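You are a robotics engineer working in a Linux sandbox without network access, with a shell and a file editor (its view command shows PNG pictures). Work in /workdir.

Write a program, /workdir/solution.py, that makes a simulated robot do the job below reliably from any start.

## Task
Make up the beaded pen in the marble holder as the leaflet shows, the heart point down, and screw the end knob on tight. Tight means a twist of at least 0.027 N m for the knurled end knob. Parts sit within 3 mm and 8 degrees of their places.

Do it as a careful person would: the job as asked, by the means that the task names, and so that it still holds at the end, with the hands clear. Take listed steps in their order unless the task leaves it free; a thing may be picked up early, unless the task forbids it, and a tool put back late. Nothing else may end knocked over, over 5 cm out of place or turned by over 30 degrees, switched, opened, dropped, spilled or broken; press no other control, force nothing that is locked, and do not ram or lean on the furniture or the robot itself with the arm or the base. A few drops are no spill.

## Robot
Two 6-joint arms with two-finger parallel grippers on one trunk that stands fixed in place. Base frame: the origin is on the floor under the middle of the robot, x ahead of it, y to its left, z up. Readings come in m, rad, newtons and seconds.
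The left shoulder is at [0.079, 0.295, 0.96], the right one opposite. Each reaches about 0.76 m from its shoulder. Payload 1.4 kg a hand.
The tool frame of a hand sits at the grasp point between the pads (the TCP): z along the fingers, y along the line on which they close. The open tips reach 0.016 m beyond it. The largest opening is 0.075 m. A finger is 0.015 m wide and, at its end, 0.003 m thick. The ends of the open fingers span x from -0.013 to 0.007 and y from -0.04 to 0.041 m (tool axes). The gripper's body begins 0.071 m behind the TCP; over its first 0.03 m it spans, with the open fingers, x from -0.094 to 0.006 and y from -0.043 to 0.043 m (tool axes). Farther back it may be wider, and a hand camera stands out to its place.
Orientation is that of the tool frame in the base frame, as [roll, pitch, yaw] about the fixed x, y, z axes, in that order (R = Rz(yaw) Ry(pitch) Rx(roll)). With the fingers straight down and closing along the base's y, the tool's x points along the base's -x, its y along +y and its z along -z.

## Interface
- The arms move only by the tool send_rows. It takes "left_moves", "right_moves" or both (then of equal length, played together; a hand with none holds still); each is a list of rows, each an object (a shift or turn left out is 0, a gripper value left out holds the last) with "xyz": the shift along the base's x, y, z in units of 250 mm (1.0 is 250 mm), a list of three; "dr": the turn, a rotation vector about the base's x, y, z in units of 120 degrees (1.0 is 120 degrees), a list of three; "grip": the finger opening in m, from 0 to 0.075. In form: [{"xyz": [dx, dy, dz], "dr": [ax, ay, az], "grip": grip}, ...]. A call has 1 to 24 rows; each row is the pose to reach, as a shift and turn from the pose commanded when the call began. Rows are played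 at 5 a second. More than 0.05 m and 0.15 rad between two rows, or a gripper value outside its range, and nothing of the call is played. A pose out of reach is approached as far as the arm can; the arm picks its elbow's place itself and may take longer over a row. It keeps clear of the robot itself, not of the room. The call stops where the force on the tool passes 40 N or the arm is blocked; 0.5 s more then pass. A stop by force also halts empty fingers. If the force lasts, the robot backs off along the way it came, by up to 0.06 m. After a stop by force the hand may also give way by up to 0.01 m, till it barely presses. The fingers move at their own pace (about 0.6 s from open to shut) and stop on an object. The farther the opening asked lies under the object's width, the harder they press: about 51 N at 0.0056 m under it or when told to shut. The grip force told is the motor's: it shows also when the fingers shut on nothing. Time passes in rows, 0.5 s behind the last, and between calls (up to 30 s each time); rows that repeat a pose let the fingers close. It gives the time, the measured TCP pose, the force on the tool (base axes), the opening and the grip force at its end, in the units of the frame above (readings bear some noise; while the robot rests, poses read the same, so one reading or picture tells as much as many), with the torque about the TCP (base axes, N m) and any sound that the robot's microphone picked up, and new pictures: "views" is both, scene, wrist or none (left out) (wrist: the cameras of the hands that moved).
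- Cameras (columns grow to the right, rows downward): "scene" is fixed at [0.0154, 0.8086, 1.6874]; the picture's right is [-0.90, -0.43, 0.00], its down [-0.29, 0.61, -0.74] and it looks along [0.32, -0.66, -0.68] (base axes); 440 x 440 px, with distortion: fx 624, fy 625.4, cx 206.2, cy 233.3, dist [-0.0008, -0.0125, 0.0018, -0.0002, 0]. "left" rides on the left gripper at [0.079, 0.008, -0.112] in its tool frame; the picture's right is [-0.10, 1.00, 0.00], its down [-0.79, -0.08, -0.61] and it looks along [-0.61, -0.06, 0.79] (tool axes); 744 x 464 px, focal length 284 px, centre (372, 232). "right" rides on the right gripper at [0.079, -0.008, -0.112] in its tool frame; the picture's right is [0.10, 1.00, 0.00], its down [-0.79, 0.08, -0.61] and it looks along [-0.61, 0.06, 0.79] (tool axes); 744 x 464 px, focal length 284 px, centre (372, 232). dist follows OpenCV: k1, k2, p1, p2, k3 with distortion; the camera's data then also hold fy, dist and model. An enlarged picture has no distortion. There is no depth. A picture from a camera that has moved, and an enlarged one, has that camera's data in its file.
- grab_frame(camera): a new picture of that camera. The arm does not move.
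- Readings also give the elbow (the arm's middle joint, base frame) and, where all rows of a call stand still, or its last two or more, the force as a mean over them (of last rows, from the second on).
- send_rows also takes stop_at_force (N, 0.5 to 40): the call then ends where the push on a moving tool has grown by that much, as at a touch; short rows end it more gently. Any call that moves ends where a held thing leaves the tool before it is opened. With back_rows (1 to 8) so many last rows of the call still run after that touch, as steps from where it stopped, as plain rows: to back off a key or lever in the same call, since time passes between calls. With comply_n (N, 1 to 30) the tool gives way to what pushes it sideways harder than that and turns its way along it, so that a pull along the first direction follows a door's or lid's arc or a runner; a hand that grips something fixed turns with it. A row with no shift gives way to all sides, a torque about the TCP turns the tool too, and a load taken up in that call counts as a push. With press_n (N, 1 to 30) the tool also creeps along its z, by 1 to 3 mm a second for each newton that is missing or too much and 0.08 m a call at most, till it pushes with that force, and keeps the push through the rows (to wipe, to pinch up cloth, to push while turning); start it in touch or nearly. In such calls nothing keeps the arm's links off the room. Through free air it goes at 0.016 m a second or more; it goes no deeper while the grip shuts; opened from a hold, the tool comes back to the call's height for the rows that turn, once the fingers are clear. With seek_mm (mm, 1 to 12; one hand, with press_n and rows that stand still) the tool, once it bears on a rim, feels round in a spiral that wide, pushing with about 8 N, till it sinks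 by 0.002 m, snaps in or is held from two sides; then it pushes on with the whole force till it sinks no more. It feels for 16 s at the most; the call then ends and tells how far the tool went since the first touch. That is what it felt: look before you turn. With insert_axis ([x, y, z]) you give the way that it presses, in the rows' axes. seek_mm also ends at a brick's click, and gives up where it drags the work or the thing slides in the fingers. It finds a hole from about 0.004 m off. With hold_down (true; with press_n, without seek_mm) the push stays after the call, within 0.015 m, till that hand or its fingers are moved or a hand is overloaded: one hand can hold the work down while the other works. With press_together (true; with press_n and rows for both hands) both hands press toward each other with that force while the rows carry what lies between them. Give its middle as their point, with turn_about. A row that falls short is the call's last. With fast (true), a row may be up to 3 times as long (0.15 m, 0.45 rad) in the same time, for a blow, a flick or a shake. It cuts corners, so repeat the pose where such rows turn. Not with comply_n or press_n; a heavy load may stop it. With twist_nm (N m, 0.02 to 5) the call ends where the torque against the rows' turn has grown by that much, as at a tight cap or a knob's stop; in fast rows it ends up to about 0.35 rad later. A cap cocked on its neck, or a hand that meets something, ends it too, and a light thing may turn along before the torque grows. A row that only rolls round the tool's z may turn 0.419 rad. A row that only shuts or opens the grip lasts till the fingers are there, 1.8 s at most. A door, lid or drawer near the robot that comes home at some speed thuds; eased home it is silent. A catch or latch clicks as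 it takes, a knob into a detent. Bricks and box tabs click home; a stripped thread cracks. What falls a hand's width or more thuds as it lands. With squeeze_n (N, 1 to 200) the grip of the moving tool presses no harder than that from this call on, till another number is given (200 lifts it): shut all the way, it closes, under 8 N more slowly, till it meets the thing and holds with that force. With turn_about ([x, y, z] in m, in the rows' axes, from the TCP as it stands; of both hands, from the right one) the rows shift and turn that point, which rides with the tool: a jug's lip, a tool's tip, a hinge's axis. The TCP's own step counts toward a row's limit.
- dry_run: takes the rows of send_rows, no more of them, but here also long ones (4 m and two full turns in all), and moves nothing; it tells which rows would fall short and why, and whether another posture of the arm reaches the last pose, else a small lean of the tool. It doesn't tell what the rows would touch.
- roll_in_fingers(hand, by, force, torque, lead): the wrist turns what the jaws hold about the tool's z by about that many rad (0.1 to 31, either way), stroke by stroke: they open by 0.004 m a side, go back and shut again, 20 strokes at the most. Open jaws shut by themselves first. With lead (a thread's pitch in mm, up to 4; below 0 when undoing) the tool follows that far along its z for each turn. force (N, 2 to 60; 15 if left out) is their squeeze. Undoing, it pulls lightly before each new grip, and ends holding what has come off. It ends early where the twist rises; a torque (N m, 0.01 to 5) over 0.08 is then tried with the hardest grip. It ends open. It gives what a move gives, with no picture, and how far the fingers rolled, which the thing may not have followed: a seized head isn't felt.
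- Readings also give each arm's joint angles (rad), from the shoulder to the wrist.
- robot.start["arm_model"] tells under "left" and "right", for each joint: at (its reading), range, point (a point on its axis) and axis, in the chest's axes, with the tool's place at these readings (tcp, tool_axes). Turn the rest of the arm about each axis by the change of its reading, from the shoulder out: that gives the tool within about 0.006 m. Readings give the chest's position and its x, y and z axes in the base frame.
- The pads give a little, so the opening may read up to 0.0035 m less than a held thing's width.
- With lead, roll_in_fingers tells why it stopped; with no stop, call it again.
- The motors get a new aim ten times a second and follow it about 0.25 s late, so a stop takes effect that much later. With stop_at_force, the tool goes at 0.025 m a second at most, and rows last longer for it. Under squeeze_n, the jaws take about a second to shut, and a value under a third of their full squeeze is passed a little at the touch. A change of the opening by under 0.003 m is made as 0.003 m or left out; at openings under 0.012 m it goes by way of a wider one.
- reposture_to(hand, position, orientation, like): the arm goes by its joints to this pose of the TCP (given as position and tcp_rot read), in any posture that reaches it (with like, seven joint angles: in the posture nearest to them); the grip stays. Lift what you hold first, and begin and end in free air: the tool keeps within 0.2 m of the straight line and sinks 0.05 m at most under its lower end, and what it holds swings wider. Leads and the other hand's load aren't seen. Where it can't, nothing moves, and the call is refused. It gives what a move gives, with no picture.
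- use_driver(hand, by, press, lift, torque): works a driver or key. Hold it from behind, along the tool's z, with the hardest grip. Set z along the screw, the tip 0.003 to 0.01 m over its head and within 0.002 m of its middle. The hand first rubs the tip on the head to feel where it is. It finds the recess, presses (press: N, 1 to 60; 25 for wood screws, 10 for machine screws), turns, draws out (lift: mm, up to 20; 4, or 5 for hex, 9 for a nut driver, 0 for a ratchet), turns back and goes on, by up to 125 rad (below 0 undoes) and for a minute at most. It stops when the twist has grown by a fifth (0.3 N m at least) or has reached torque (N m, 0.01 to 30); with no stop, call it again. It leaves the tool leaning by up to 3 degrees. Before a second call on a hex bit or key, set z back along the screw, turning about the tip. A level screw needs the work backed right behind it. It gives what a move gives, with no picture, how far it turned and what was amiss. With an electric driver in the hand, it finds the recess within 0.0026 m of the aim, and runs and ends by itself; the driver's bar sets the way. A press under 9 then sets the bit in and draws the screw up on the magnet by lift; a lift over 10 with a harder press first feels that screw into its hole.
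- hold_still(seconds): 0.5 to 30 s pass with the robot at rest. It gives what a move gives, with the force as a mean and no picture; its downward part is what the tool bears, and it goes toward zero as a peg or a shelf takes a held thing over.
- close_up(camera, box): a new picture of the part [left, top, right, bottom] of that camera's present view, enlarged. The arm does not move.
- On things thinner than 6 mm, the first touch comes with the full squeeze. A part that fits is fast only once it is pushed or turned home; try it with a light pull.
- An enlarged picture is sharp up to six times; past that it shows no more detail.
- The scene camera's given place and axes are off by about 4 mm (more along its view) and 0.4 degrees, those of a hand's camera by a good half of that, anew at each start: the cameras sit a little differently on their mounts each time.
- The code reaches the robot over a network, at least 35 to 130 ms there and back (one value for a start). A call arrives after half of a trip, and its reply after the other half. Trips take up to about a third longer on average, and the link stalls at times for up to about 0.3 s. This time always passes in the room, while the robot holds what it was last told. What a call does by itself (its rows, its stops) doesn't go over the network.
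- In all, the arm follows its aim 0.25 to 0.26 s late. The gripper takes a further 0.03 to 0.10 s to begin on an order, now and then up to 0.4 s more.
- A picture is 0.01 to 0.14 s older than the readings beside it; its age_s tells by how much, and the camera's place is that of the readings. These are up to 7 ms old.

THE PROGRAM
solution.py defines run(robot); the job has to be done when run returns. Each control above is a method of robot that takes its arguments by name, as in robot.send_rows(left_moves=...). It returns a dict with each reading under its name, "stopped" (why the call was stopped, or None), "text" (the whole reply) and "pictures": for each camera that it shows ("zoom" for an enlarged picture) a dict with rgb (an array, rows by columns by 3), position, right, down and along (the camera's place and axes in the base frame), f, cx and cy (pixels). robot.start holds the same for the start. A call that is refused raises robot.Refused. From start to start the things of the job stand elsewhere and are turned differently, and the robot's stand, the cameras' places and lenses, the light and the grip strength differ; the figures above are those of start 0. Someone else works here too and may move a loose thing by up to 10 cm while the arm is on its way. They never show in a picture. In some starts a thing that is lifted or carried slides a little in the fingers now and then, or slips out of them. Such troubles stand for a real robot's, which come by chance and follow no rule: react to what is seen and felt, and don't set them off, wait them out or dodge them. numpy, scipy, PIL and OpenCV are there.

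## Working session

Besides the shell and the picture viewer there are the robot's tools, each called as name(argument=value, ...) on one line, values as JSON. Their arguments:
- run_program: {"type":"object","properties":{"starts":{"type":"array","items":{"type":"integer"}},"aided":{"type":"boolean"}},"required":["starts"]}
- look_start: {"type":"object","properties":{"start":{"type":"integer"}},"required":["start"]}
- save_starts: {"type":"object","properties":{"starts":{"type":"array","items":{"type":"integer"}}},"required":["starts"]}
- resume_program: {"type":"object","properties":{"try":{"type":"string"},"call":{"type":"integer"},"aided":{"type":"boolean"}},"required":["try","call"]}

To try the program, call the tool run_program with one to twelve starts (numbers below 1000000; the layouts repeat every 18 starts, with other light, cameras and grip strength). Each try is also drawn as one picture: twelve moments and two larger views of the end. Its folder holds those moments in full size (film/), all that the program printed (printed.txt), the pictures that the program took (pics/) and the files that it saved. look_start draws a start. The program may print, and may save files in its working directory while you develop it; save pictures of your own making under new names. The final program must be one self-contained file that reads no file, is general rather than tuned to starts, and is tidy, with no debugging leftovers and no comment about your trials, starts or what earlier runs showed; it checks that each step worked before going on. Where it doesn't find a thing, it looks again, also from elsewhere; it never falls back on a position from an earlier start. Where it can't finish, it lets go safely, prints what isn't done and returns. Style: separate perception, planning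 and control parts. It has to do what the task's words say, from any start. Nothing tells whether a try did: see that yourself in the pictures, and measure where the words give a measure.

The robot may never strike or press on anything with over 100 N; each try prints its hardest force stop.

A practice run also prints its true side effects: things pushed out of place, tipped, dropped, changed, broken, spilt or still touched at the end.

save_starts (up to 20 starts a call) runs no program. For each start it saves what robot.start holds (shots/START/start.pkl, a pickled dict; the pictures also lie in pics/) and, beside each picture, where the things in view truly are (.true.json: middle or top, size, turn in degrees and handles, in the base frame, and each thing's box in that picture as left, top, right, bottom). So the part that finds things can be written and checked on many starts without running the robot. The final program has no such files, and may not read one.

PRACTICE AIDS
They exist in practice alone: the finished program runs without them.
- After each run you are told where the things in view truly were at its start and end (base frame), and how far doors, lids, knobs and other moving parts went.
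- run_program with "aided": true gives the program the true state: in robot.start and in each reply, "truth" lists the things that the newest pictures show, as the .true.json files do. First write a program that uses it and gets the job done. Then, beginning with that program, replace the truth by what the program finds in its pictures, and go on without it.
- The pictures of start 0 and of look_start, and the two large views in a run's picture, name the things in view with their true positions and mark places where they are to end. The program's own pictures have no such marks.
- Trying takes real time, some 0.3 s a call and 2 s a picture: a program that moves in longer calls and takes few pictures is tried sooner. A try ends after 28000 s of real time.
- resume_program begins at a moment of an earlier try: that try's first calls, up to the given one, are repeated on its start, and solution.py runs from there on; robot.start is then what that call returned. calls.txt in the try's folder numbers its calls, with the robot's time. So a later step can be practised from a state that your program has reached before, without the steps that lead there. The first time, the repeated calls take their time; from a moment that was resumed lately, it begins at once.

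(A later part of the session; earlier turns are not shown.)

```bash
cd /workdir; cat src/40_plan.py src/45_grasp.py
```

```text
# =============================================================================
# Planning: free space, routes and places to look from
# =============================================================================

FULL_OPENING = 0.075
TRAVEL_GAP, ARM_GAP = 0.025, 0.035      # kept from all things when travelling, and on top of that from the other arm
SURROUNDINGS = [Block(box_points(0.28, 1.4, 0, 0)[:4], 0.0, 0.90),          # the robot's own stand
                Wall(np.array([0, 0.62, 0]), np.array([0, -1.0, 0])), Wall(np.array([0, -0.62, 0]), np.array([0, 1.0, 0]))]

# Poses of the left hand from which the table is mapped: x, y, z, and yaw, tilt and lean in degrees.
SURVEY_POSES = ((0.28, 0.36, 1.02, 10, 5, 0), (0.39, 0.34, 0.95, -45, 25, 0), (0.38, 0.24, 1.02, 35, 25, -15),
                (0.28, 0.18, 0.94, -10, 22, 20), (0.39, 0.12, 0.93, 30, 20, 0), (0.37, 0.06, 1.02, -60, 5, -10),
                (0.30, 0.00, 0.96, 0, 5, 0), (0.38, -0.05, 0.98, -30, 30, 15))


def ground(height):
    return Block(np.zeros(2), 10.0, height)


@functools.cache
def hand_spheres(millimetres):
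    """Rows of x, y, z and radius that fill the fingers and their rail, finely at the tips."""
    spheres = []
    for piece, (spacing, radius) in zip(hand_pieces(millimetres / 1000),
                                        2 * [(0.004, 0.0), (0.011, 0.003), (0.025, 0.006)] + [(0.032, 0.008)]):
        corners = piece.reshape(2, 2, 2, 3)
        blends = [np.linspace([1, 0], [0, 1], 1 + int(np.ceil(norm(np.diff(corners, axis=k)).max() / spacing)))
                  for k in range(3)]
        centres = np.einsum("ai,bj,ck,ijkx->abcx", *blends, corners).reshape(-1, 3)
        spheres.append(np.column_stack([centres, np.full(len(centres), radius)]))
    return np.vstack(spheres)


@dataclass(eq=False)
class OtherArm:
    """The other arm as an obstacle."""

    centres: np.ndarray
    radii: np.ndarray

    def gap(self, points, radii=0.0):
        reach = self.radii[:, None] + np.max(radii) + ARM_GAP + FAR
        near = np.all((points > (self.centres - reach).min(0)) & (points < (self.centres + reach).max(0)), -1)
        gaps = np.full(points.shape[:-1], np.inf)
        gaps[near] = (cdist(points[near], self.centres) - self.radii).min(1) - ARM_GAP
        return np.minimum(gaps - radii, FAR)


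class Planner:
    """Finds postures and routes for one arm. A hand is described by its opening and its load, if any."""

    def __init__(self, model):
        self.model = model
        self.base = model.chain.points[0]
        self.mirror = np.sign(self.base[1])
        self.parked = model.joints_for(np.array([0.24, 0.40 * self.mirror, 1.0]), tool_rotation(0, 0))[0]

    def parked_obstacle(self):
        return self.as_obstacle(self.parked)

    def survey_postures(self, lowest, stray):
        """stray, from -1 to 1, shifts and turns all the poses a little."""
        for x, y, z, *angles in SURVEY_POSES:
            yaw, tilt, lean = np.radians(angles) * [self.mirror, 1, self.mirror]
            R = tool_rotation(yaw + 0.15 * stray, tilt) @ rot([lean, 0, 0])
            joints, reached = self.model.joints_for(np.array([x, (y + 0.03 * stray) * self.mirror, max(z, lowest)]), R)
            if reached:
                yield joints

    def postures(self, p, R, seed=None):
        """Joints for tool poses, and a cost that grows as they get awkward and is infinite where they fail."""
        q, reached = self.model.joints_for(p, R, seed)
        limits = self.model.chain.limits
        room = np.minimum(q - limits[:, 0], limits[:, 1] - q).min(-1)
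        strain = np.max([0 * room, (0.28 - room) / 0.22, (0.95 - q[..., 2]) / 0.5, (q[..., 2] - 2.3) / 0.55,
                         (np.abs(q[..., 4] - np.pi / 2) - 0.8) / 0.55], 0)
        return q, np.where(reached & (strain < 1), strain ** 2, np.inf)

    def spheres(self, joints, opening, load=None, coarse=False):
        """Centres and radii of spheres that cover the arm and its load."""
        p, R, points, _ = self.model.forward(np.asarray(joints))
        hand = ([(-0.044, 0, -0.07, 0.07), (-0.012, 0, -0.015, 0.025 + opening / 2)] if coarse
                else hand_spheres(round(1000 * opening)))
        camera = self.model.mount_place + [0.008, 0, -0.008]
        local = [hand, [(-0.044, 0, z, 0.035) for z in (-0.105, -0.135, -0.165, -0.195)],
                 [(*camera, 0.022)], [(x, 0, camera[2], 0.012) for x in (0.005, 0.025, 0.045, 0.062)]]
        if load:
            reach, radius = (ROD_TOP - 0.003, 0.006) if load.kind is BARREL else (0, norm(load.kind.points).max())
            local.append([(*(load.offset + z * load.turn[:, 2]), radius) for z in np.arange(-reach, reach + 1e-3, 0.019)])
        local = np.vstack(local)
        links = [(1, 2, share, 0.05) for share in ((0, 0.25, 0.5, 0.75) if coarse else (0.75,))]
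        links += [(2, 3, share, 0.05) for share in (0, 0.2, 0.4, 0.6, 0.8)] + [(3, 4, share, 0.042) for share in (0, 1)]
        centres = np.stack([(1 - share) * points[..., a, :] + share * points[..., b, :] for a, b, share, _ in links], -2)
        return (np.concatenate([p[..., None, :] + local[:, :3] @ np.swapaxes(R, -1, -2), centres], -2),
                np.r_[local[:, 3], [link[3] for link in links]])

    def as_obstacle(self, joints, opening=FULL_OPENING, load=None):
        """This arm in one or more postures, for the other arm to keep clear of."""
        centres, radii = self.spheres(joints, opening, load, coarse=True)
        return OtherArm(centres.reshape(-1, 3), np.broadcast_to(radii, centres.shape[:-1]).ravel())

    def gap(self, joints, obstacles, opening, load=None):
        """For each posture, how far the arm stays from the obstacles."""
        centres, radii = self.spheres(joints, opening, load)
        return np.min([thing.gap(centres, radii).min(-1) for thing in obstacles], 0).clip(None, FAR)

    def stations(self):
        """A stock of easy postures over the table, with their camera's place and axes."""
        x, y, z, yaw, tilt = np.random.default_rng(0).uniform([0.18, -0.45, 0.82, -1.3, -0.1],
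                                                              [0.62, 0.50, 1.08, 1.3, 1.2], (12000, 5)).T
        p = np.column_stack([x, y, z])
        R = tool_rotation(heading(p - self.base) + yaw, tilt)
        q, cost = self.postures(p, R)
        return (q[cost < 0.4], *self.model.camera(p[cost < 0.4], R[cost < 0.4]))

    def route(self, start, goal, obstacles, opening, load=None):
        """Postures between which the joints can run straight from start to goal, or None."""
        ends = np.array([start, goal])
        end_places, end_turns = self.model.pose(ends)
        end_gaps = self.gap(ends, obstacles, opening, load)

        def clear(joints):
            from_ends = norm(self.model.pose(joints)[0][:, None] - end_places)
            needed = (end_gaps - 0.003 + 0.2 * from_ends).min(1).clip(None, TRAVEL_GAP)
            return self.gap(joints, obstacles, opening, load) >= needed

        def passable(a, b):
            return clear(np.linspace(a, b, 3 + int(np.abs(b - a).max() / 0.03))).all()

        if passable(start, goal):
            return [goal]
        vias = [self.parked]
        for q, p, R in zip(ends, end_places, end_turns):
            up, back = combinations_of([0.04, 0.09, 0.16], [0.0, 0.05, 0.12])
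            lifted, cost = self.postures(p + up[:, None] * UP + back[:, None] * level(heading(self.base - p)),
                                         np.broadcast_to(R, (len(up), 3, 3)), q)
            vias += list(lifted[np.isfinite(cost)])
        stock = self.stations[0]
        vias = np.vstack([vias, stock[np.argsort(cdist(stock, ends).sum(1))[:800:16]]])
        nodes = np.vstack([ends, vias[clear(vias)]])
        places = self.model.pose(nodes)[0]
        lengths, checked = cdist(places, places) + 0.1 * cdist(nodes, nodes) + 0.08, {}
        while len(checked) < 250:
            total, before = dijkstra(lengths, indices=1, return_predecessors=True)
            if np.isinf(total[0]):
                break
            way = [0]
            while way[-1] != 1:
                way.append(before[way[-1]])
            for a, b in zip(way, way[1:]):
                if (a, b) not in checked:
                    checked[a, b] = passable(nodes[a], nodes[b])
                if not checked[a, b]:
                    lengths[a, b] = lengths[b, a] = np.inf
                    break
            else:
                return list(nodes[way[1:]])
        return None

    def outlooks(self, target, screens):
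        """Stations whose camera sees the target past the fingers and the screens, and its offset from the target."""
        joints, places, axes = self.stations
        right, down, depth = np.einsum("ni,nij->jn", target - places, axes)
        framed = (depth > 0.13) & (np.abs(right) < 0.8 * depth) & (np.abs(down + 0.45 * depth) < 0.17 * depth)
        joints, offsets = joints[framed], places[framed] - target
        line = target + np.linspace(0.1, 0.9, 33)[:, None, None] * offsets
        free = np.min([thing.gap(line).min(0) for thing in screens], 0) > 0.005
        return joints[free], offsets[free]

    def viewpoints(self, target, now, earlier, obstacles, screens, opening, load=None):
        """Postures for a close look at the target, best first, well off the earlier cameras' lines of sight."""
        joints, offsets = self.outlooks(target, screens)
        steepness = angle_between(offsets, UP) - np.radians(52 if earlier else 38)
        cost = 6 * np.abs(norm(offsets) - 0.2) + np.abs(steepness) + 0.12 * norm(joints - now)
        for place in earlier:
            cost += 3 * np.maximum(np.radians(50) - angle_between(offsets, place - target), 0)
        order = np.argsort(cost)[:40]
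        return [joints[k] for k in order if self.gap(joints[k], obstacles, opening, load) > TRAVEL_GAP]

    def watchpoints(self, target, part, worker_view, now, obstacles, screens):
        """Postures from which a part in the other hand and the target below it show best, each from another side.

        The line of sight has to cross that of the other hand's camera, and yet to pass between its fingers.
        """
        joints, offsets = self.outlooks(target, screens)
        across = np.abs(np.sin(heading(offsets) - heading(worker_view.place - target)))
        steep = np.maximum(np.radians(55) - angle_between(offsets, UP), 0)
        merit = across / np.maximum(norm(offsets), 0.25) * np.exp(-steep - 0.05 * norm(joints - now))
        sectors = np.round(heading(offsets) / np.radians(8))
        order = np.concatenate([[]] + [np.flatnonzero(sectors == sector)[np.argsort(-merit[sectors == sector])[:12]]
                                       for sector in set(sectors[across > 0.5])]).astype(int)
        order = order[self.gap(joints[order], obstacles, FULL_OPENING) > TRAVEL_GAP] if len(order) else order
        below, best = target + turned_solid([(4, 0), (4, -30)], 6), {}
        for k in order:
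            if len(best.setdefault(sectors[k], [])) < 4:
                view = View(self.model, joints[k], FULL_OPENING, None, worker_view.hands[0])
                merit[k] *= bulk_in_sight(view, part) * np.mean(~hidden(view, below, hand_solids(view))) ** 2
                best[sectors[k]].append(k)
        chosen = [max(ks, key=lambda k: merit[k]) for ks in best.values()]
        return [joints[k] for k in sorted(chosen, key=lambda k: -merit[k]) if merit[k] > 0]
# =============================================================================
# Planning: grasps, and where a held part goes
# =============================================================================

STANDOFF = 0.04         # the last stretch before a grasp or a release is straight down
HOVER = 0.010           # between a part and the pen or the holder while it is lined up
INSERTION = 0.026       # of the barrel into the socket before it is let go
FIRST_TURN = np.radians(30)     # of the knob before it is let go
FLIP = rot([np.pi, 0, 0])


@dataclass(eq=False)
class Grasp:
    planner: Planner
    load: Load
    flip: np.ndarray        # from the part's frame as it was found to its frame as it is held
    opening: float
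    cost: float

    def tool_pose(self, part):
        return self.load.tool_pose(part.p, part.R @ self.flip)

    def load_at(self, part, p, opening):
        """What the hand holds after shutting to that opening at that place."""
        planned_p, R = self.tool_pose(part)
        load = replace(self.load, offset=self.load.offset + (planned_p - p) @ R * [1, 0, 1])
        if not -0.0045 < opening - load.width < 0.002:
            raise Setback(f"the fingers have not got the {part.kind.name} properly")
        if part.kind is BARREL and (opening < 0.0103) != (load.width < 0.0103):     # flats for corners, or the reverse
            load.turn, load.width = load.turn @ spin(np.pi / 6), 0.0215 - load.width
        return load


def pad_point(R, height, opening):
    """Where to take a point at that height over a surface, as deep between the pads as the tips allow; or None."""
    lean = np.clip(-R[2, 0] / np.sin(np.radians(25)), -1, 1)
    for depth in PAD_DEPTHS:
        pad = np.array([0.001 + 0.33 * lean * (depth - 0.007), 0, depth])
        if height + ((fingertips(opening) - pad) @ R[2]).min() > 0.0002:
            return pad
    return None


def holds_for_pen(part):
    """Ways to hold a part with the jaws across its bore, as (flip, tool rotation, point, width, drawback)."""
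    kind = part.kind
    grips, tilts, flips = combinations_of(kind.grips, kind.tilts, [np.eye(3), FLIP][:1 + kind.reversible])
    R = part.R @ flips @ tool_rotation(np.radians(grips[:, 0]), np.radians(tilts))
    drawbacks = grips[:, 3] + 0.6 * R[:, 2, 1] ** 2 + ((tilts - (68 if kind is BARREL else 25)) / 50) ** 2
    return zip(flips, R, part.p + grips[:, 2:3] * part.axis, grips[:, 1], drawbacks)


def loose_holds(part):
    """Ways to hold a part with level jaws, good enough to move it elsewhere on the table."""
    upright = part.axis[2] > 0.9
    steps = np.arange(0, 360, 15 if part.kind.is_ball or upright and part.kind is not HEART else 90)
    for yaw, tilt in zip(*combinations_of(np.radians(steps), np.radians([-15, 0, 15, 30, 40, 47]))):
        R = tool_rotation(heading(part.R[:, 1]) + yaw, tilt)
        width, endwise = np.ptp(part.points @ R[:, 1]), not part.kind.is_ball and abs(R[:, 1] @ part.axis) > 0.5
        if width > 0.04:
            continue
        for aside in (0, -0.003, 0.003) if endwise else (0,):
            point = part.at(0 if endwise else part.kind.grips[0][2]) + aside * np.cross(R[:, 1], UP)
            yield np.eye(3), R, point, width, 0.3 * endwise + 100 * abs(aside)


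def candidate_grasps(planner, part, holds, floor):
    """Each hold whose fingertips stay above the floor, with roomy and with snug jaws, cheapest first."""
    grasps = []
    for flip, R, point, width, drawback in holds:
        if R[2, 2] > -0.55 or abs(R[2, 1]) > 0.55:
            continue
        swerve = abs(wrap(np.arctan2(-R[0, 1], R[1, 1]) - heading(point - planner.base)))
        for spare, snugness in ((0.012, 0.0), (0.006, 0.25)):
            pad = pad_point(R, point[2] - floor, width + spare)
            if pad is not None and swerve < 2.3:
                load = Load(part.kind, pad + (part.p - point) @ R, R.T @ part.R @ flip, width, R)
                cost = drawback + snugness + 30 * (pad[2] - PAD_DEPTHS[0]) + 0.15 * swerve
                grasps.append(Grasp(planner, load, flip, round(width + spare, 3), cost))
    return sorted(grasps, key=lambda grasp: grasp.cost)


def find_grasps(planner, scene, part, holds, other_arm, onward_cost=lambda load: 0.0, worst=np.inf):
    """The cheapest holds that the arm can take without touching anything else, best first."""
    support = scene.support(part)
    if support and part.kind is BARREL:
        floor, sunk = part.foot - REST_BED, 0.0
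    else:       # the map is taken to be out by as much as the part's foot is off its support
        floor, sunk = part.foot, (support.top if support else scene.table) - part.foot
    around = scene.obstacles(without=(part, support)) + SURROUNDINGS + [other_arm]
    lifts = (sunk + np.array([0, 0.3, 1]) * STANDOFF)[:, None, None] * UP
    waiting, found = candidate_grasps(planner, part, holds, floor), []
    while waiting and waiting[0].cost < min([worst] + [grasp.cost for grasp in found]):
        batch, waiting = waiting[:48], waiting[48:]
        p, R = map(np.array, zip(*(grasp.tool_pose(part) for grasp in batch)))
        joints, strain = planner.postures(p + lifts, R)
        for opening in {grasp.opening for grasp in batch}:
            chosen = np.flatnonzero(np.isfinite(strain.max(0)) & [grasp.opening == opening for grasp in batch])
            if len(chosen):
                gaps = planner.gap(joints[:, chosen], around, opening).min(0)
                clear = (gaps > 0.001) & (planner.gap(joints[0, chosen], [ground(floor + sunk)], opening) > 0)
                for k, gap in zip(chosen[clear], gaps[clear]):
                    cost = batch[k].cost + strain[:, k].max() + 1.5 * max(1 - gap / 0.009, 0) ** 2
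                    if cost < worst and np.isfinite(onward_cost(batch[k].load)):
                        found.append(replace(batch[k], cost=cost + onward_cost(batch[k].load)))
    return sorted(found, key=lambda grasp: grasp.cost)


def target_of(scene, kind, count):
    """Where a part goes on: the point that its lower end has to pass, and how far past that it is carried."""
    if kind is BARREL:
        return scene.holder, INSERTION
    return scene.pen.at(ROD_TOP), 0.002 if kind is KNOB else ROD_TOP - stack_top(count) - 0.003


def plan_delivery(planner, scene, load, count, other_arm):
    """The cost and the part's rotation of the best way to bring a load to the pen or the holder."""
    kind = load.kind
    target, travel = target_of(scene, kind, count)
    turns = spin(scene.socket_yaw + np.arange(6) * np.pi / 3 if kind is BARREL else np.radians(np.arange(0, 360, 10)))
    heights = kind.height / 2 + np.array([HOVER + 0.02, 0, -travel])
    p, R = load.tool_pose(target + heights[:, None, None] * UP, turns)
    joints, strain = planner.postures(p, R)
    costs = strain.max(0) + 0.3 * np.abs(wrap(heading(np.cross(R[:, :, 1], UP)) - heading(target - planner.base)))
    chosen = np.flatnonzero(np.isfinite(costs))
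    if len(chosen):
        around = scene.obstacles(without=(scene.pen,)) + SURROUNDINGS + [ground(scene.table), other_arm]
        gap = planner.gap(joints[:, chosen], around, load.width + 0.012).min(0)
        costs[chosen] += np.where(gap > 0.004, np.maximum(1 - gap / 0.02, 0) ** 2, np.inf)
    if kind is KNOB:
        costs = np.maximum(costs, np.roll(costs, round(np.degrees(FIRST_TURN) / 10)))
    return costs.min(), turns[costs.argmin()]


def free_spots(scene):
    """Places on the bare table, among the known things and well clear of each."""
    known = [np.atleast_2d(block.corners)[:, :2] for block in scene.blocks if block.top < scene.table + HOLDER_HEIGHT]
    known += [point[:2] for point in [scene.holder] + scene.soundings + [p.p for p in scene.parts if p.identified]]
    hull = cv2.convexHull(np.vstack(known).astype(np.float32))[:, 0]
    room = ndimage.distance_transform_edt(scene.bare)[::10, ::10] * CELL
    spots = GRID[::10, ::10][room > 0.025]
    spots = np.column_stack([spots, np.full(len(spots), scene.table + 0.002)])
    apart = np.min([thing.gap(spots) for thing in scene.obstacles()], 0)
    return spots[(apart > 0.03) & (Block(hull.astype(float), 0.015, 0.0).aside(spots) < 0)]


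def plan_put_downs(planner, scene, load, other_arm):
    """Ways to set a load down on the table as it lay, or a round bead in any steady way: (cost, tool pose, part)."""
    spots, turns = free_spots(scene), spin(np.radians(np.arange(0, 360, 30))) @ load.picked_with
    if load.kind.is_ball:
        turns = np.vstack([turns, tool_rotation(*combinations_of(np.radians(np.arange(-150, 181, 30)),
                                                                 np.radians([-25, -10, 10, 30, 45])))])
        slope = np.abs(turns[:, 2] @ load.turn[:, 2])
        turns = turns[(slope > np.cos(np.radians(14))) | (slope < np.cos(np.radians(60)))]
    if not len(spots) or not len(turns):
        return []
    spots, R = combinations_of(spots[np.argsort(norm(spots[:, :2] - [0.42, 0.05]))[:60:2]], turns)
    lowest = np.vstack([load.offset + load.kind.points @ load.turn.T, fingertips(load.width + 0.008)])
    p = spots - apply(R, load.offset)
    p[:, 2] = scene.table - (R[:, 2] @ lowest.T).min(1)
    joints, strain = planner.postures(np.array([p + 0.002 * UP, p + STANDOFF * UP]), R)
    chosen = np.flatnonzero(np.isfinite(strain.max(0)))
    if not len(chosen):
        return []
    gap = planner.gap(joints[:, chosen], scene.obstacles() + SURROUNDINGS + [other_arm], load.width + 0.012, load).min(0)
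    under = planner.gap(joints[0, chosen], [ground(scene.table)], load.width + 0.008)
    ways = []
    for k in chosen[(gap > 0.008) & (under > 0)]:
        part = load.part(p[k], R[k])
        if load.kind.is_ball:
            part.R = np.eye(3) if abs(part.axis[2]) > 0.9 else lying_along(part.axis * np.sign(part.axis[2] + 1e-9))
        cost = strain[:, k].max() + 3 * norm(spots[k, :2] - [0.42, 0.05]) + 0.5 * load.kind.is_ball * (part.axis[2] < 0.9)
        ways.append((cost, (p[k] + (scene.table_at(p[k]) - scene.table) * UP, R[k]), part))
    return sorted(ways, key=lambda way: way[0])


class FetchPlan:
    """Works out which arm takes a part and how, and whether the part must first be moved to a better place."""

    DETOUR = 1.2        # the cost of setting a part down and taking it again

    def __init__(self, planners, scene, count):
        self.scene, self.count, self.deliveries = scene, count, {}
        self.arms = [(one, other.parked_obstacle) for one, other in (planners, planners[::-1])]

    def delivery_cost(self, planner, other_arm, load):
        key = (planner, *np.round(load.turn[:, 2], 2), round(load.width, 4))
        if key not in self.deliveries:
            self.deliveries[key] = plan_delivery(planner, self.scene, load, self.count, other_arm)[0]
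        return self.deliveries[key]

    def direct(self, scene, part):
        """The cost and the grasp of the best way straight to the pen."""
        best = (np.inf, None)
        for planner, other_arm in sorted(self.arms, key=lambda arm: norm(arm[0].base - part.p)):
            onward = functools.partial(self.delivery_cost, planner, other_arm)
            for grasp in find_grasps(planner, scene, part, holds_for_pen(part), other_arm, onward, best[0])[:1]:
                best = min(best, (grasp.cost, grasp), key=lambda way: way[0])
        return best

    def detours(self, scene, part):
        """Some ways by way of a free spot, as (cost, grasp, tool pose at the spot). The part is taken in that scene."""
        emptied = replace(self.scene, parts=[other for other in self.scene.parts if other is not part])
        for planner, other_arm in self.arms:
            grasps = find_grasps(planner, scene, part, loose_holds(part), other_arm)
            for grasp in grasps[:12:3] if part.kind.is_ball else grasps[:1]:
                tried = set()
                for cost, pose, moved in plan_put_downs(planner, emptied, grasp.load, other_arm):
                    way = (*np.round(1.6 * moved.axis), *np.round(moved.p[:2] / 0.12))
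                    if way not in tried and len(tried) < (4 if part.kind.is_ball else 14):
                        tried.add(way)
                        yield self.DETOUR + 0.5 * (grasp.cost + cost) + self.direct(emptied, moved)[0], grasp, pose

    def best(self, part, may_detour):
        """The grasp, and the tool pose at which to set the part down if it cannot go straight to the pen."""
        cost, grasp = self.direct(self.scene, part)
        ways = [(cost, grasp, None)]
        if cost > self.DETOUR + 0.8 and (may_detour or grasp is None):
            ways += self.detours(self.scene, part)
        cost, grasp, pose = min(ways, key=lambda way: way[0])
        if np.isinf(cost):
            raise Setback(f"there is no way to take the {part.kind.name}")
        return grasp, pose


def plan_clearing(planners, scene, part):
    """The grasp and the put-down pose for a part that the standing pen would make hard to take; else None."""
    later = replace(scene, pen=standing_pen(scene.holder))
    plan = FetchPlan(planners, later, BEADS.index(part.kind) if part.kind in BEADS else len(BEADS))
    cost = plan.direct(later, part)[0]
    if cost < plan.DETOUR + 0.8:
        return None
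    return min([(cost, None)] + [(cost, way) for cost, *way in plan.detours(scene, part)], key=lambda way: way[0])[1]


def plan_strokes(planner, scene, other_arm):
    """The best clockwise sweep for turning the knob: its cost, the tool's rotations along it, and the pad point."""
    around = scene.obstacles(without=(scene.pen,)) + SURROUNDINGS + [ground(scene.table), other_arm]
    knob = scene.pen.at(KNOB_SEAT + KNOB.grips[0][2])
    yaws = heading(knob - planner.base) + np.radians(np.arange(110, -111, -10))
    best = (np.inf, None, None)
    for tilt in np.radians([10, 20, 30, 40, 50, 60]):
        R = tool_rotation(yaws, tilt)
        pad = pad_point(R[0], 0.0065, 0.014)
        joints, strain = planner.postures(knob - R @ pad, R)
        strain[planner.gap(joints, around, 0.03) < 0.015] = np.inf
        for steps in range(4, 11):
            for first in range(len(yaws) - steps):
                cost = strain[first:first + steps + 1].max() + 6 / steps + 0.5 * tilt + 0.01 * abs(first + steps / 2 - 11)
                if cost < best[0]:
                    best = (cost, R[first:first + steps + 1], pad)
    return best
```

```bash
cd /workdir; cat src/57_screw.py src/60_job.py
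```

```text
class Screwing:
    """Turns the knob home in strokes, with the hand swinging round the pen."""

    SQUEEZE, FIRM_SQUEEZE = 16, 22      # N; harder pads would wring the barrel round in its socket
    TIGHT, FIRM = 0.03, 0.04            # N m
    SEATED = 0.0175                     # at most, between the middles of the knob and the last bead
    MOST_TURN = np.radians(3600)
    OPENING = 0.03

    def __init__(self, crew):
        self.crew, self.scene = crew, crew.scene
        plans = [(*plan_strokes(arm.planner, self.scene, arm.partner.planner.parked_obstacle), arm) for arm in crew.arms]
        cost, turns, self.pad, self.arm = min(plans, key=lambda plan: plan[0])
        if np.isinf(cost):
            raise Setback("no hand can swing round the knob")
        self.first, self.last = turns[0], turns[-1]
        self.height = seat_of(KNOB, len(BEADS))

    def pose(self, R, lift=0.0):
        """The tool pose with the pads about the knob."""
        return self.scene.pen.at(self.height + KNOB.grips[0][2]) + lift * UP - R @ self.pad, R

    def look(self, lift=0.0):
        """Locate the pen from both ends of the swing. Tells whether the knob is down on the beads."""
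        scene, views = self.scene, []
        for R in (self.last, self.first):
            self.arm.move(*self.pose(R, lift), pivot=self.pad)
            views.append(self.arm.zoom([scene.pen.at(-0.02), scene.pen.at(self.height)], 0.014))
        scene.pen, views = locate_pen(views, scene.pen, len(BEADS), Part(KNOB, scene.pen.at(self.height)), slack=0.0003)
        scene.holder = scene.pen.at(MOUTH_LEVEL)
        knob = height_on_pen(views, scene.pen, KNOB, self.height)
        bead = height_on_pen(views, scene.pen, BEADS[-1], seat_of(BEADS[-1], len(BEADS) - 1))
        if knob is None or bead is None:
            raise Setback("the knob does not show over the beads")
        self.height = knob
        return knob - bead < self.SEATED

    def stroke(self, R, squeeze, **options):
        """Take the knob, swing to that rotation while setting the pen upright, and let go. Tells whether it resisted."""
        arm = self.arm
        arm.move(*self.pose(self.first), pivot=self.pad)
        arm.settle(*self.pose(self.first), tolerance=0.0012, tries=2)
        arm.shut(squeeze)
        if not 0.010 < arm.opening < 0.0155:
            raise Setback("the fingers have missed the knob")
        self.scene.pen = standing_pen(self.scene.holder)
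        resisted = arm.move(*self.pose(R), pivot=self.pad, free=False, **options)
        arm.open(self.OPENING)
        return resisted

    def run(self):
        self.crew.park(self.arm.partner)
        self.arm.open(self.OPENING)
        self.crew.travel(self.arm, *self.pose(self.last, STANDOFF))
        self.look(0.03)
        self.turn_home()
        self.set_upright()

    def turn_home(self):
        """Go on till the knob is seen to be down and has stood the twist twice running; then pull it up firmly."""
        stood = 0
        for count in range(1, int(self.MOST_TURN / norm(rotvec(self.last @ self.first.T)))):
            stood = stood + 1 if self.stroke(self.last, self.SQUEEZE, twist_nm=self.TIGHT) else 0
            if (stood >= 2 or count % 7 == 0) and self.look() and stood >= 2:
                self.stroke(self.last, self.FIRM_SQUEEZE, twist_nm=self.FIRM)
                return
        raise Setback("the knob does not come tight")

    def set_upright(self):
        for _ in range(4):
            self.look()
            if angle_between(self.scene.pen.axis, UP) < np.radians(0.9):
                return
            self.stroke(self.first, KNOB.squeeze)
# =============================================================================
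# The job
# =============================================================================

ORDER = (BARREL,) + BEADS + (KNOB,)
MOST_SETBACKS = 14
PINCH = 0.003       # by which the fingers close on a round bead, which is soft
TOUCH = 0.004       # by which the fingertips are aimed below the table, to be sure to get down round a low part


class Job:
    """The leaflet's steps. After any setback the table is mapped anew and the work goes on from what is seen."""

    def __init__(self, robot):
        self.crew = Crew(robot)
        self.placed = 0             # so many parts of ORDER are seen to be in place
        self.unconfirmed = False    # the next one has been let go, and may be in place too
        self.tight = False
        self.attempts = 0           # to deliver the part in hand
        self.views = {}             # the pictures by which each loose part was identified

    @property
    def scene(self):
        return self.crew.scene

    @property
    def beads_on(self):
        return int(np.clip(self.placed - 1, 0, len(BEADS)))

    def run(self):
        for _ in range(MOST_SETBACKS):
            try:
                self.crew.withdraw()
                self.take_stock()
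                while self.placed < len(ORDER):
                    self.deliver(self.fetch(ORDER[self.placed]))
                self.tighten()
                self.crew.withdraw()
                print("The pen is made up and its knob is tight.")
                return
            except (Setback, self.crew.arms[0].robot.Refused) as setback:
                print("Setback:", setback)
        self.give_up()

    def give_up(self):
        steps = [self.crew.withdraw] + [functools.partial(self.put_down, arm) for arm in self.crew.arms if arm.load]
        for step in steps + [self.crew.withdraw]:
            try:
                step()
            except (Setback, self.crew.arms[0].robot.Refused) as setback:
                print("Setback:", setback)
        missing = [f"the {kind.name} is not in place" for kind in ORDER[self.placed:]]
        print("Not done:", "; ".join(missing + ["the knob is not tight"] * (not self.tight)) or "the hands are not clear")

    # ---- Knowing where things are

    def take_stock(self):
        """Map the table, and find the socket or the pen exactly."""
        self.crew.survey(with_pen=self.placed > 0 or self.unconfirmed)
        scene = self.scene
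        if scene.pen:
            views = self.crew.inspect([scene.pen.at(-0.03), scene.pen.at(ROD_TOP + KNOB.height)], 0.015, scene.pen)
            self.read_pen(views, slack=0.0005)
            return
        scene.holder, scene.socket_yaw = locate_socket(self.crew.inspect(scene.holder, 0.02), scene.holder, fewest=2)
        self.placed, self.unconfirmed = 0, False
        scene.soundings.append(scene.holder - HOLDER_HEIGHT * UP)
        self.clear_holder()

    def read_pen(self, views, slack):
        """Locate the pen, and count the part that was last let go if it shows in its place."""
        scene, kind = self.scene, ORDER[min(self.placed, len(ORDER) - 1)]
        scene.pen, views = locate_pen(views, scene.pen, self.beads_on, slack=slack)
        scene.holder = scene.pen.at(MOUTH_LEVEL)
        if self.unconfirmed:
            seat = seat_of(kind, self.beads_on)
            height = seat if kind is BARREL else height_on_pen(views, scene.pen, kind, seat)
            self.unconfirmed = False
            if height is None or abs(height - seat) > 0.004:
                return False
            self.placed += 1
        return True

    def examine(self, sighting):
        """Look closely at a sighting, and put what is found there in its place."""
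        scene = self.scene
        points = [sighting.at(-0.1), sighting.at(0.1)] if sighting.kind is BARREL else sighting.p
        views = self.crew.inspect(points, 0.022)
        part = identify(views, sighting)
        scene.parts.remove(sighting)
        if part is None or any(other.identified and norm(other.p - part.p) < 0.008 for other in scene.parts):
            return
        scene.parts = [other for other in scene.parts if other.identified or part.block.aside(other.p) > 0.004] + [part]
        self.views[part] = views
        if part.kind is not BARREL and not scene.support(part):
            scene.soundings.append(np.r_[part.p[:2], part.foot])

    def find(self, kind):
        while True:
            for part in self.scene.parts:
                if part.identified and part.kind is kind:
                    return part
            sightings = [part for part in self.scene.parts if not part.identified and part.kind.colour == kind.colour]
            if not sightings:
                raise Setback(f"the {kind.name} is not to be seen")
            self.examine(sightings[0])

    # ---- Taking parts up and setting them down

    def clear_holder(self):
        """Move those parts away from the holder that could hardly be taken once the pen stands in it."""
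        def near_holder():
            return [part for part in self.scene.parts
                    if part.kind is not BARREL and norm((part.p - self.scene.holder)[:2]) < 0.11]

        if any(arm.load for arm in self.crew.arms):
            return
        while sightings := [part for part in near_holder() if not part.identified]:
            self.examine(sightings[0])
        for part in near_holder():
            way = plan_clearing(self.crew.planners, self.scene, part)
            if way:
                self.put_down(self.pick(way[0], part), way[1])

    def fetch(self, kind):
        """Get a part into one hand in such a way that it can go to its place. Returns that arm."""
        for arm in self.crew.arms:
            if arm.load and arm.load.kind is kind and self.attempts < 2:
                return arm
            if arm.load:
                self.put_down(arm)
        for detours in range(3):
            part = self.find(kind)
            grasp, spot = FetchPlan(self.crew.planners, self.scene, self.beads_on).best(part, may_detour=not detours)
            arm = self.pick(grasp, part)
            if spot is None:
                return arm
            self.put_down(arm, spot)
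        raise Setback(f"the {kind.name} cannot be held in a useful way")

    def pick(self, grasp, part):
        arm, kind = self.crew.arms[self.crew.planners.index(grasp.planner)], part.kind
        self.crew.park(arm.partner)
        arm.open(grasp.opening)
        p, R = grasp.tool_pose(part)
        self.crew.travel(arm, p + STANDOFF * UP, R)
        arm.settle(p + 0.022 * UP, R, tolerance=0.002)
        found = relocate(self.views[part] + [arm.zoom(part.points, 0.012)], part)
        if found is None or norm(found.p - part.p) > 0.005:
            raise Setback(f"the {kind.name} is not where it lay")
        p, R = grasp.tool_pose(found)
        arm.settle(p + 0.012 * UP, R, tolerance=0.001)
        on_table = kind is not BARREL and (p + fingertips(grasp.opening) @ R.T)[:, 2].min() < found.foot + 0.002
        arm.move(p - TOUCH * on_table * UP, R, step=0.004, free=False)
        if not on_table:
            arm.settle(p, R, tolerance=0.0012, tries=2)
        if kind.is_ball:
            arm.pinch(grasp.load.width - PINCH)
        else:
            arm.shut(kind.squeeze)
        self.scene.parts.remove(part)
        arm.load, self.attempts = grasp.load_at(found, arm.pose[0], arm.opening), 0
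        arm.shift(STANDOFF * UP, step=0.01, free=False)
        return arm

    def put_down(self, arm, pose=None):
        """Set the load down on the table at this tool pose, or at any free spot."""
        self.crew.park(arm.partner)
        if pose is None:
            ways = plan_put_downs(arm.planner, self.scene, arm.load, arm.partner.planner.parked_obstacle)
            if not ways:
                raise Setback(f"there is no room to set the {arm.load.kind.name} down")
            pose = ways[0][1]
        p, R = pose
        self.crew.travel(arm, p + STANDOFF * UP, R)
        arm.settle(p + 0.01 * UP, R, tolerance=0.001)
        p = p + (self.scene.table_at(p) - 0.001 - arm.load.part(p, R).foot) * UP
        arm.move(p, R, step=0.003, free=False)
        part = arm.load.part(*arm.pose)
        self.scene.parts.append(part.as_sighting())
        arm.open(arm.load.width + 0.010)
        arm.shift(STANDOFF * UP, step=0.01, free=False)

    # ---- Putting parts on

    def deliver(self, worker):
        """Bring the worker's load to its place, let go, and see that it is there."""
        kind, self.attempts = worker.load.kind, self.attempts + 1
        self.crew.park(worker.partner)
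        cost, turn = plan_delivery(worker.planner, self.scene, worker.load, self.beads_on,
                                   worker.partner.planner.parked_obstacle)
        if np.isinf(cost):
            raise Setback(f"the {kind.name} cannot be brought to its place as it is held")
        target, travel = target_of(self.scene, kind, self.beads_on)
        self.crew.travel(worker, *self.pose_over(worker, turn, HOVER + 0.02))
        self.post_watcher(worker, target, self.pose_over(worker, spin(-FIRST_TURN * (kind is KNOB)) @ turn, -travel))
        if kind is BARREL:
            self.insert_barrel(worker, turn)
        elif kind is KNOB:
            self.start_knob(worker, turn)
        else:
            self.thread_bead(worker, turn)
        self.let_go(worker)
        self.scene.pen = self.scene.pen or standing_pen(self.scene.holder)
        if not self.read_pen(self.watch(worker), slack=[0.0001, 0.002]):
            self.unconfirmed = True
            raise Setback(f"the {kind.name} does not show on the pen")
        self.crew.rise(worker)

    def let_go(self, worker):
        self.unconfirmed = True
        worker.open(worker.load.width + 0.02)
        worker.shift(0.025 * UP, step=0.008, free=False)

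    def post_watcher(self, worker, target, lowest):
        """Find a place from which the idle hand's camera makes out both the load and its target."""
        reason = "it cannot get near"
        for _ in self.crew.watch_posts(worker, target, lowest):
            try:
                self.measure(worker)
                return
            except Setback as setback:
                reason = setback
        raise Setback(f"the {worker.partner.side} camera has no view of the work: {reason}")

    def pose_over(self, worker, turn, gap):
        """The tool pose that holds the load's lower end that far over the rod's end or the socket."""
        kind = worker.load.kind
        lean = np.eye(3) if kind is BARREL else turn_onto(UP, self.scene.pen.axis)
        target = target_of(self.scene, kind, self.beads_on)[0]
        return worker.load.tool_pose(target + (gap + kind.height / 2) * lean[:, 2], lean @ turn)

    def watch(self, worker):
        """Pictures of the work by the working hand and by the watching one."""
        pen = self.scene.pen
        points = [pen.at(-0.005), pen.at(ROD_TOP + 0.005)] if pen else [self.scene.holder]
        if worker.load:
            points.append(worker.load.part(*worker.pose).at(COLLAR_TOP))
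        return [arm.zoom(points, 0.012) for arm in (worker, worker.partner)]

    def measure(self, worker):
        """Locate the load and its target. Returns where the load's lower end is from the target, across and along."""
        scene, load, (p, R) = self.scene, worker.load, worker.pose
        whole = close = self.watch(worker)
        if load.kind is not BARREL:
            close = [arm.zoom(load.part(p, R).points, 0.014) for arm in (worker, worker.partner)]
        part, close = locate_load(close, load)
        load.offset, load.turn = (part.p - p) @ R, R.T @ part.R
        views = [view.displaced(fitted.place - view.place) for view, fitted in zip(whole, close)]
        if load.kind is BARREL:
            if part.foot > scene.holder[2] + 0.007:
                mouth = locate_socket(views, scene.holder, fewest=1)[0]
                if norm(mouth - scene.holder) > 0.010:
                    raise Setback("the holder is not where it stood")
                scene.holder = mouth
            offset = part.at(-ROD_TOP) - scene.holder
        else:
            scene.pen = locate_pen(views, scene.pen, self.beads_on, part)[0]
            offset = (part.at(-load.kind.height / 2) - scene.pen.at(ROD_TOP)) @ scene.pen.R
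        return norm(offset[:2]), offset[2]

    def insert_barrel(self, worker, turn):
        for _ in range(5):
            worker.settle(*self.pose_over(worker, turn, HOVER), tolerance=0.0012, tries=2)
            if self.measure(worker)[0] < 0.002:
                break
        else:
            raise Setback("the barrel cannot be lined up")
        for twist in np.radians([0, 8, -8, 16, -16, 24, -24]):
            worker.move(*self.pose_over(worker, spin(twist) @ turn, -INSERTION), step=0.004,
                        pivot=worker.load.offset, free=False)
            if self.measure(worker)[1] < 0.005 - INSERTION:
                return
        raise Setback("the barrel does not go into the socket")

    def line_up(self, worker, turn):
        """Hover the load so that the shoulder alone will bring it onto the rod. Returns how far over the rod it is."""
        load, standing, joints = worker.load, self.scene.pen, None
        for attempt in range(10):
            if joints is None:
                joints, reached = worker.model.joints_for(*self.pose_over(worker, turn, 0.0), worker.joints)
                if not reached:
                    break
                joints = worker.raised(joints, HOVER)
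            worker.swing_to(joints)
            along = self.measure(worker)[1]
            part, pen = load.part(*worker.pose), self.scene.pen
            if along < 0.003 and pen.p[2] > standing.p[2] + 0.005:
                worker.dip(pen.p[2] - standing.p[2])
                self.let_go(worker)
                raise Setback(f"the {load.kind.name} sticks on the rod")
            miss, joints = worker.landing(part.at(-load.kind.height / 2), pen.at(ROD_TOP))
            askew = angle_between(part.axis, pen.axis) > np.radians(3.5) or norm(joints - worker.joints) > 0.025
            if askew or not 0.4 * HOVER < along < 1.7 * HOVER:
                joints = None
            elif miss < 0.0008 + 0.00008 * attempt:
                return along
        raise Setback(f"the {load.kind.name} cannot be lined up")

    def thread_bead(self, worker, turn):
        load = worker.load
        for _ in range(4):
            worker.dip(self.line_up(worker, turn) + 0.008)
            across, along = self.measure(worker)
            if across < 0.002 and along > -0.004:
                worker.dip(0.006)
                across, along = self.measure(worker)
            if across < 0.003 and along < -0.004:
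                travel = target_of(self.scene, load.kind, self.beads_on)[1] - load.overhang
                worker.move(*self.pose_over(worker, turn, -travel), step=0.005, free=False)
                return
            worker.dip(along - HOVER)
        raise Setback(f"the {load.kind.name} does not go onto the rod")

    def start_knob(self, worker, turn):
        """Set the knob on the rod and give it a first turn."""
        for _ in range(4):
            along, standing = self.line_up(worker, turn), self.scene.pen
            try:
                worker.dip(along + 0.004)
                if self.thread_holds(worker, standing):
                    self.scene.pen = standing
                    worker.move(*self.pose_over(worker, spin(-FIRST_TURN) @ turn, -0.001), step=0.002,
                                pivot=worker.load.offset, free=False)
                    return
            except Setback:
                if worker.load:         # taking the knob away might draw the pen out of the holder
                    self.let_go(worker)
                raise
        raise Setback("the knob does not go onto the rod")

    def thread_holds(self, worker, standing):
        """Pull lightly at the knob: either it comes away, or it lifts the pen a little."""
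        for lift in (0.010, 0.005, 0.005):
            worker.dip(-lift)
            if self.measure(worker)[1] > 0.003:
                return False
            if self.scene.pen.p[2] > standing.p[2] + 0.003:
                return True
        raise Setback("it does not show whether the knob holds")

    def tighten(self):
        if not self.tight:
            self.placed, self.unconfirmed = len(ORDER) - 1, True        # after a setback the knob is looked for again
            Screwing(self.crew).run()
            self.placed, self.unconfirmed, self.tight = len(ORDER), False, True


def run(robot):
    Job(robot).run()
```

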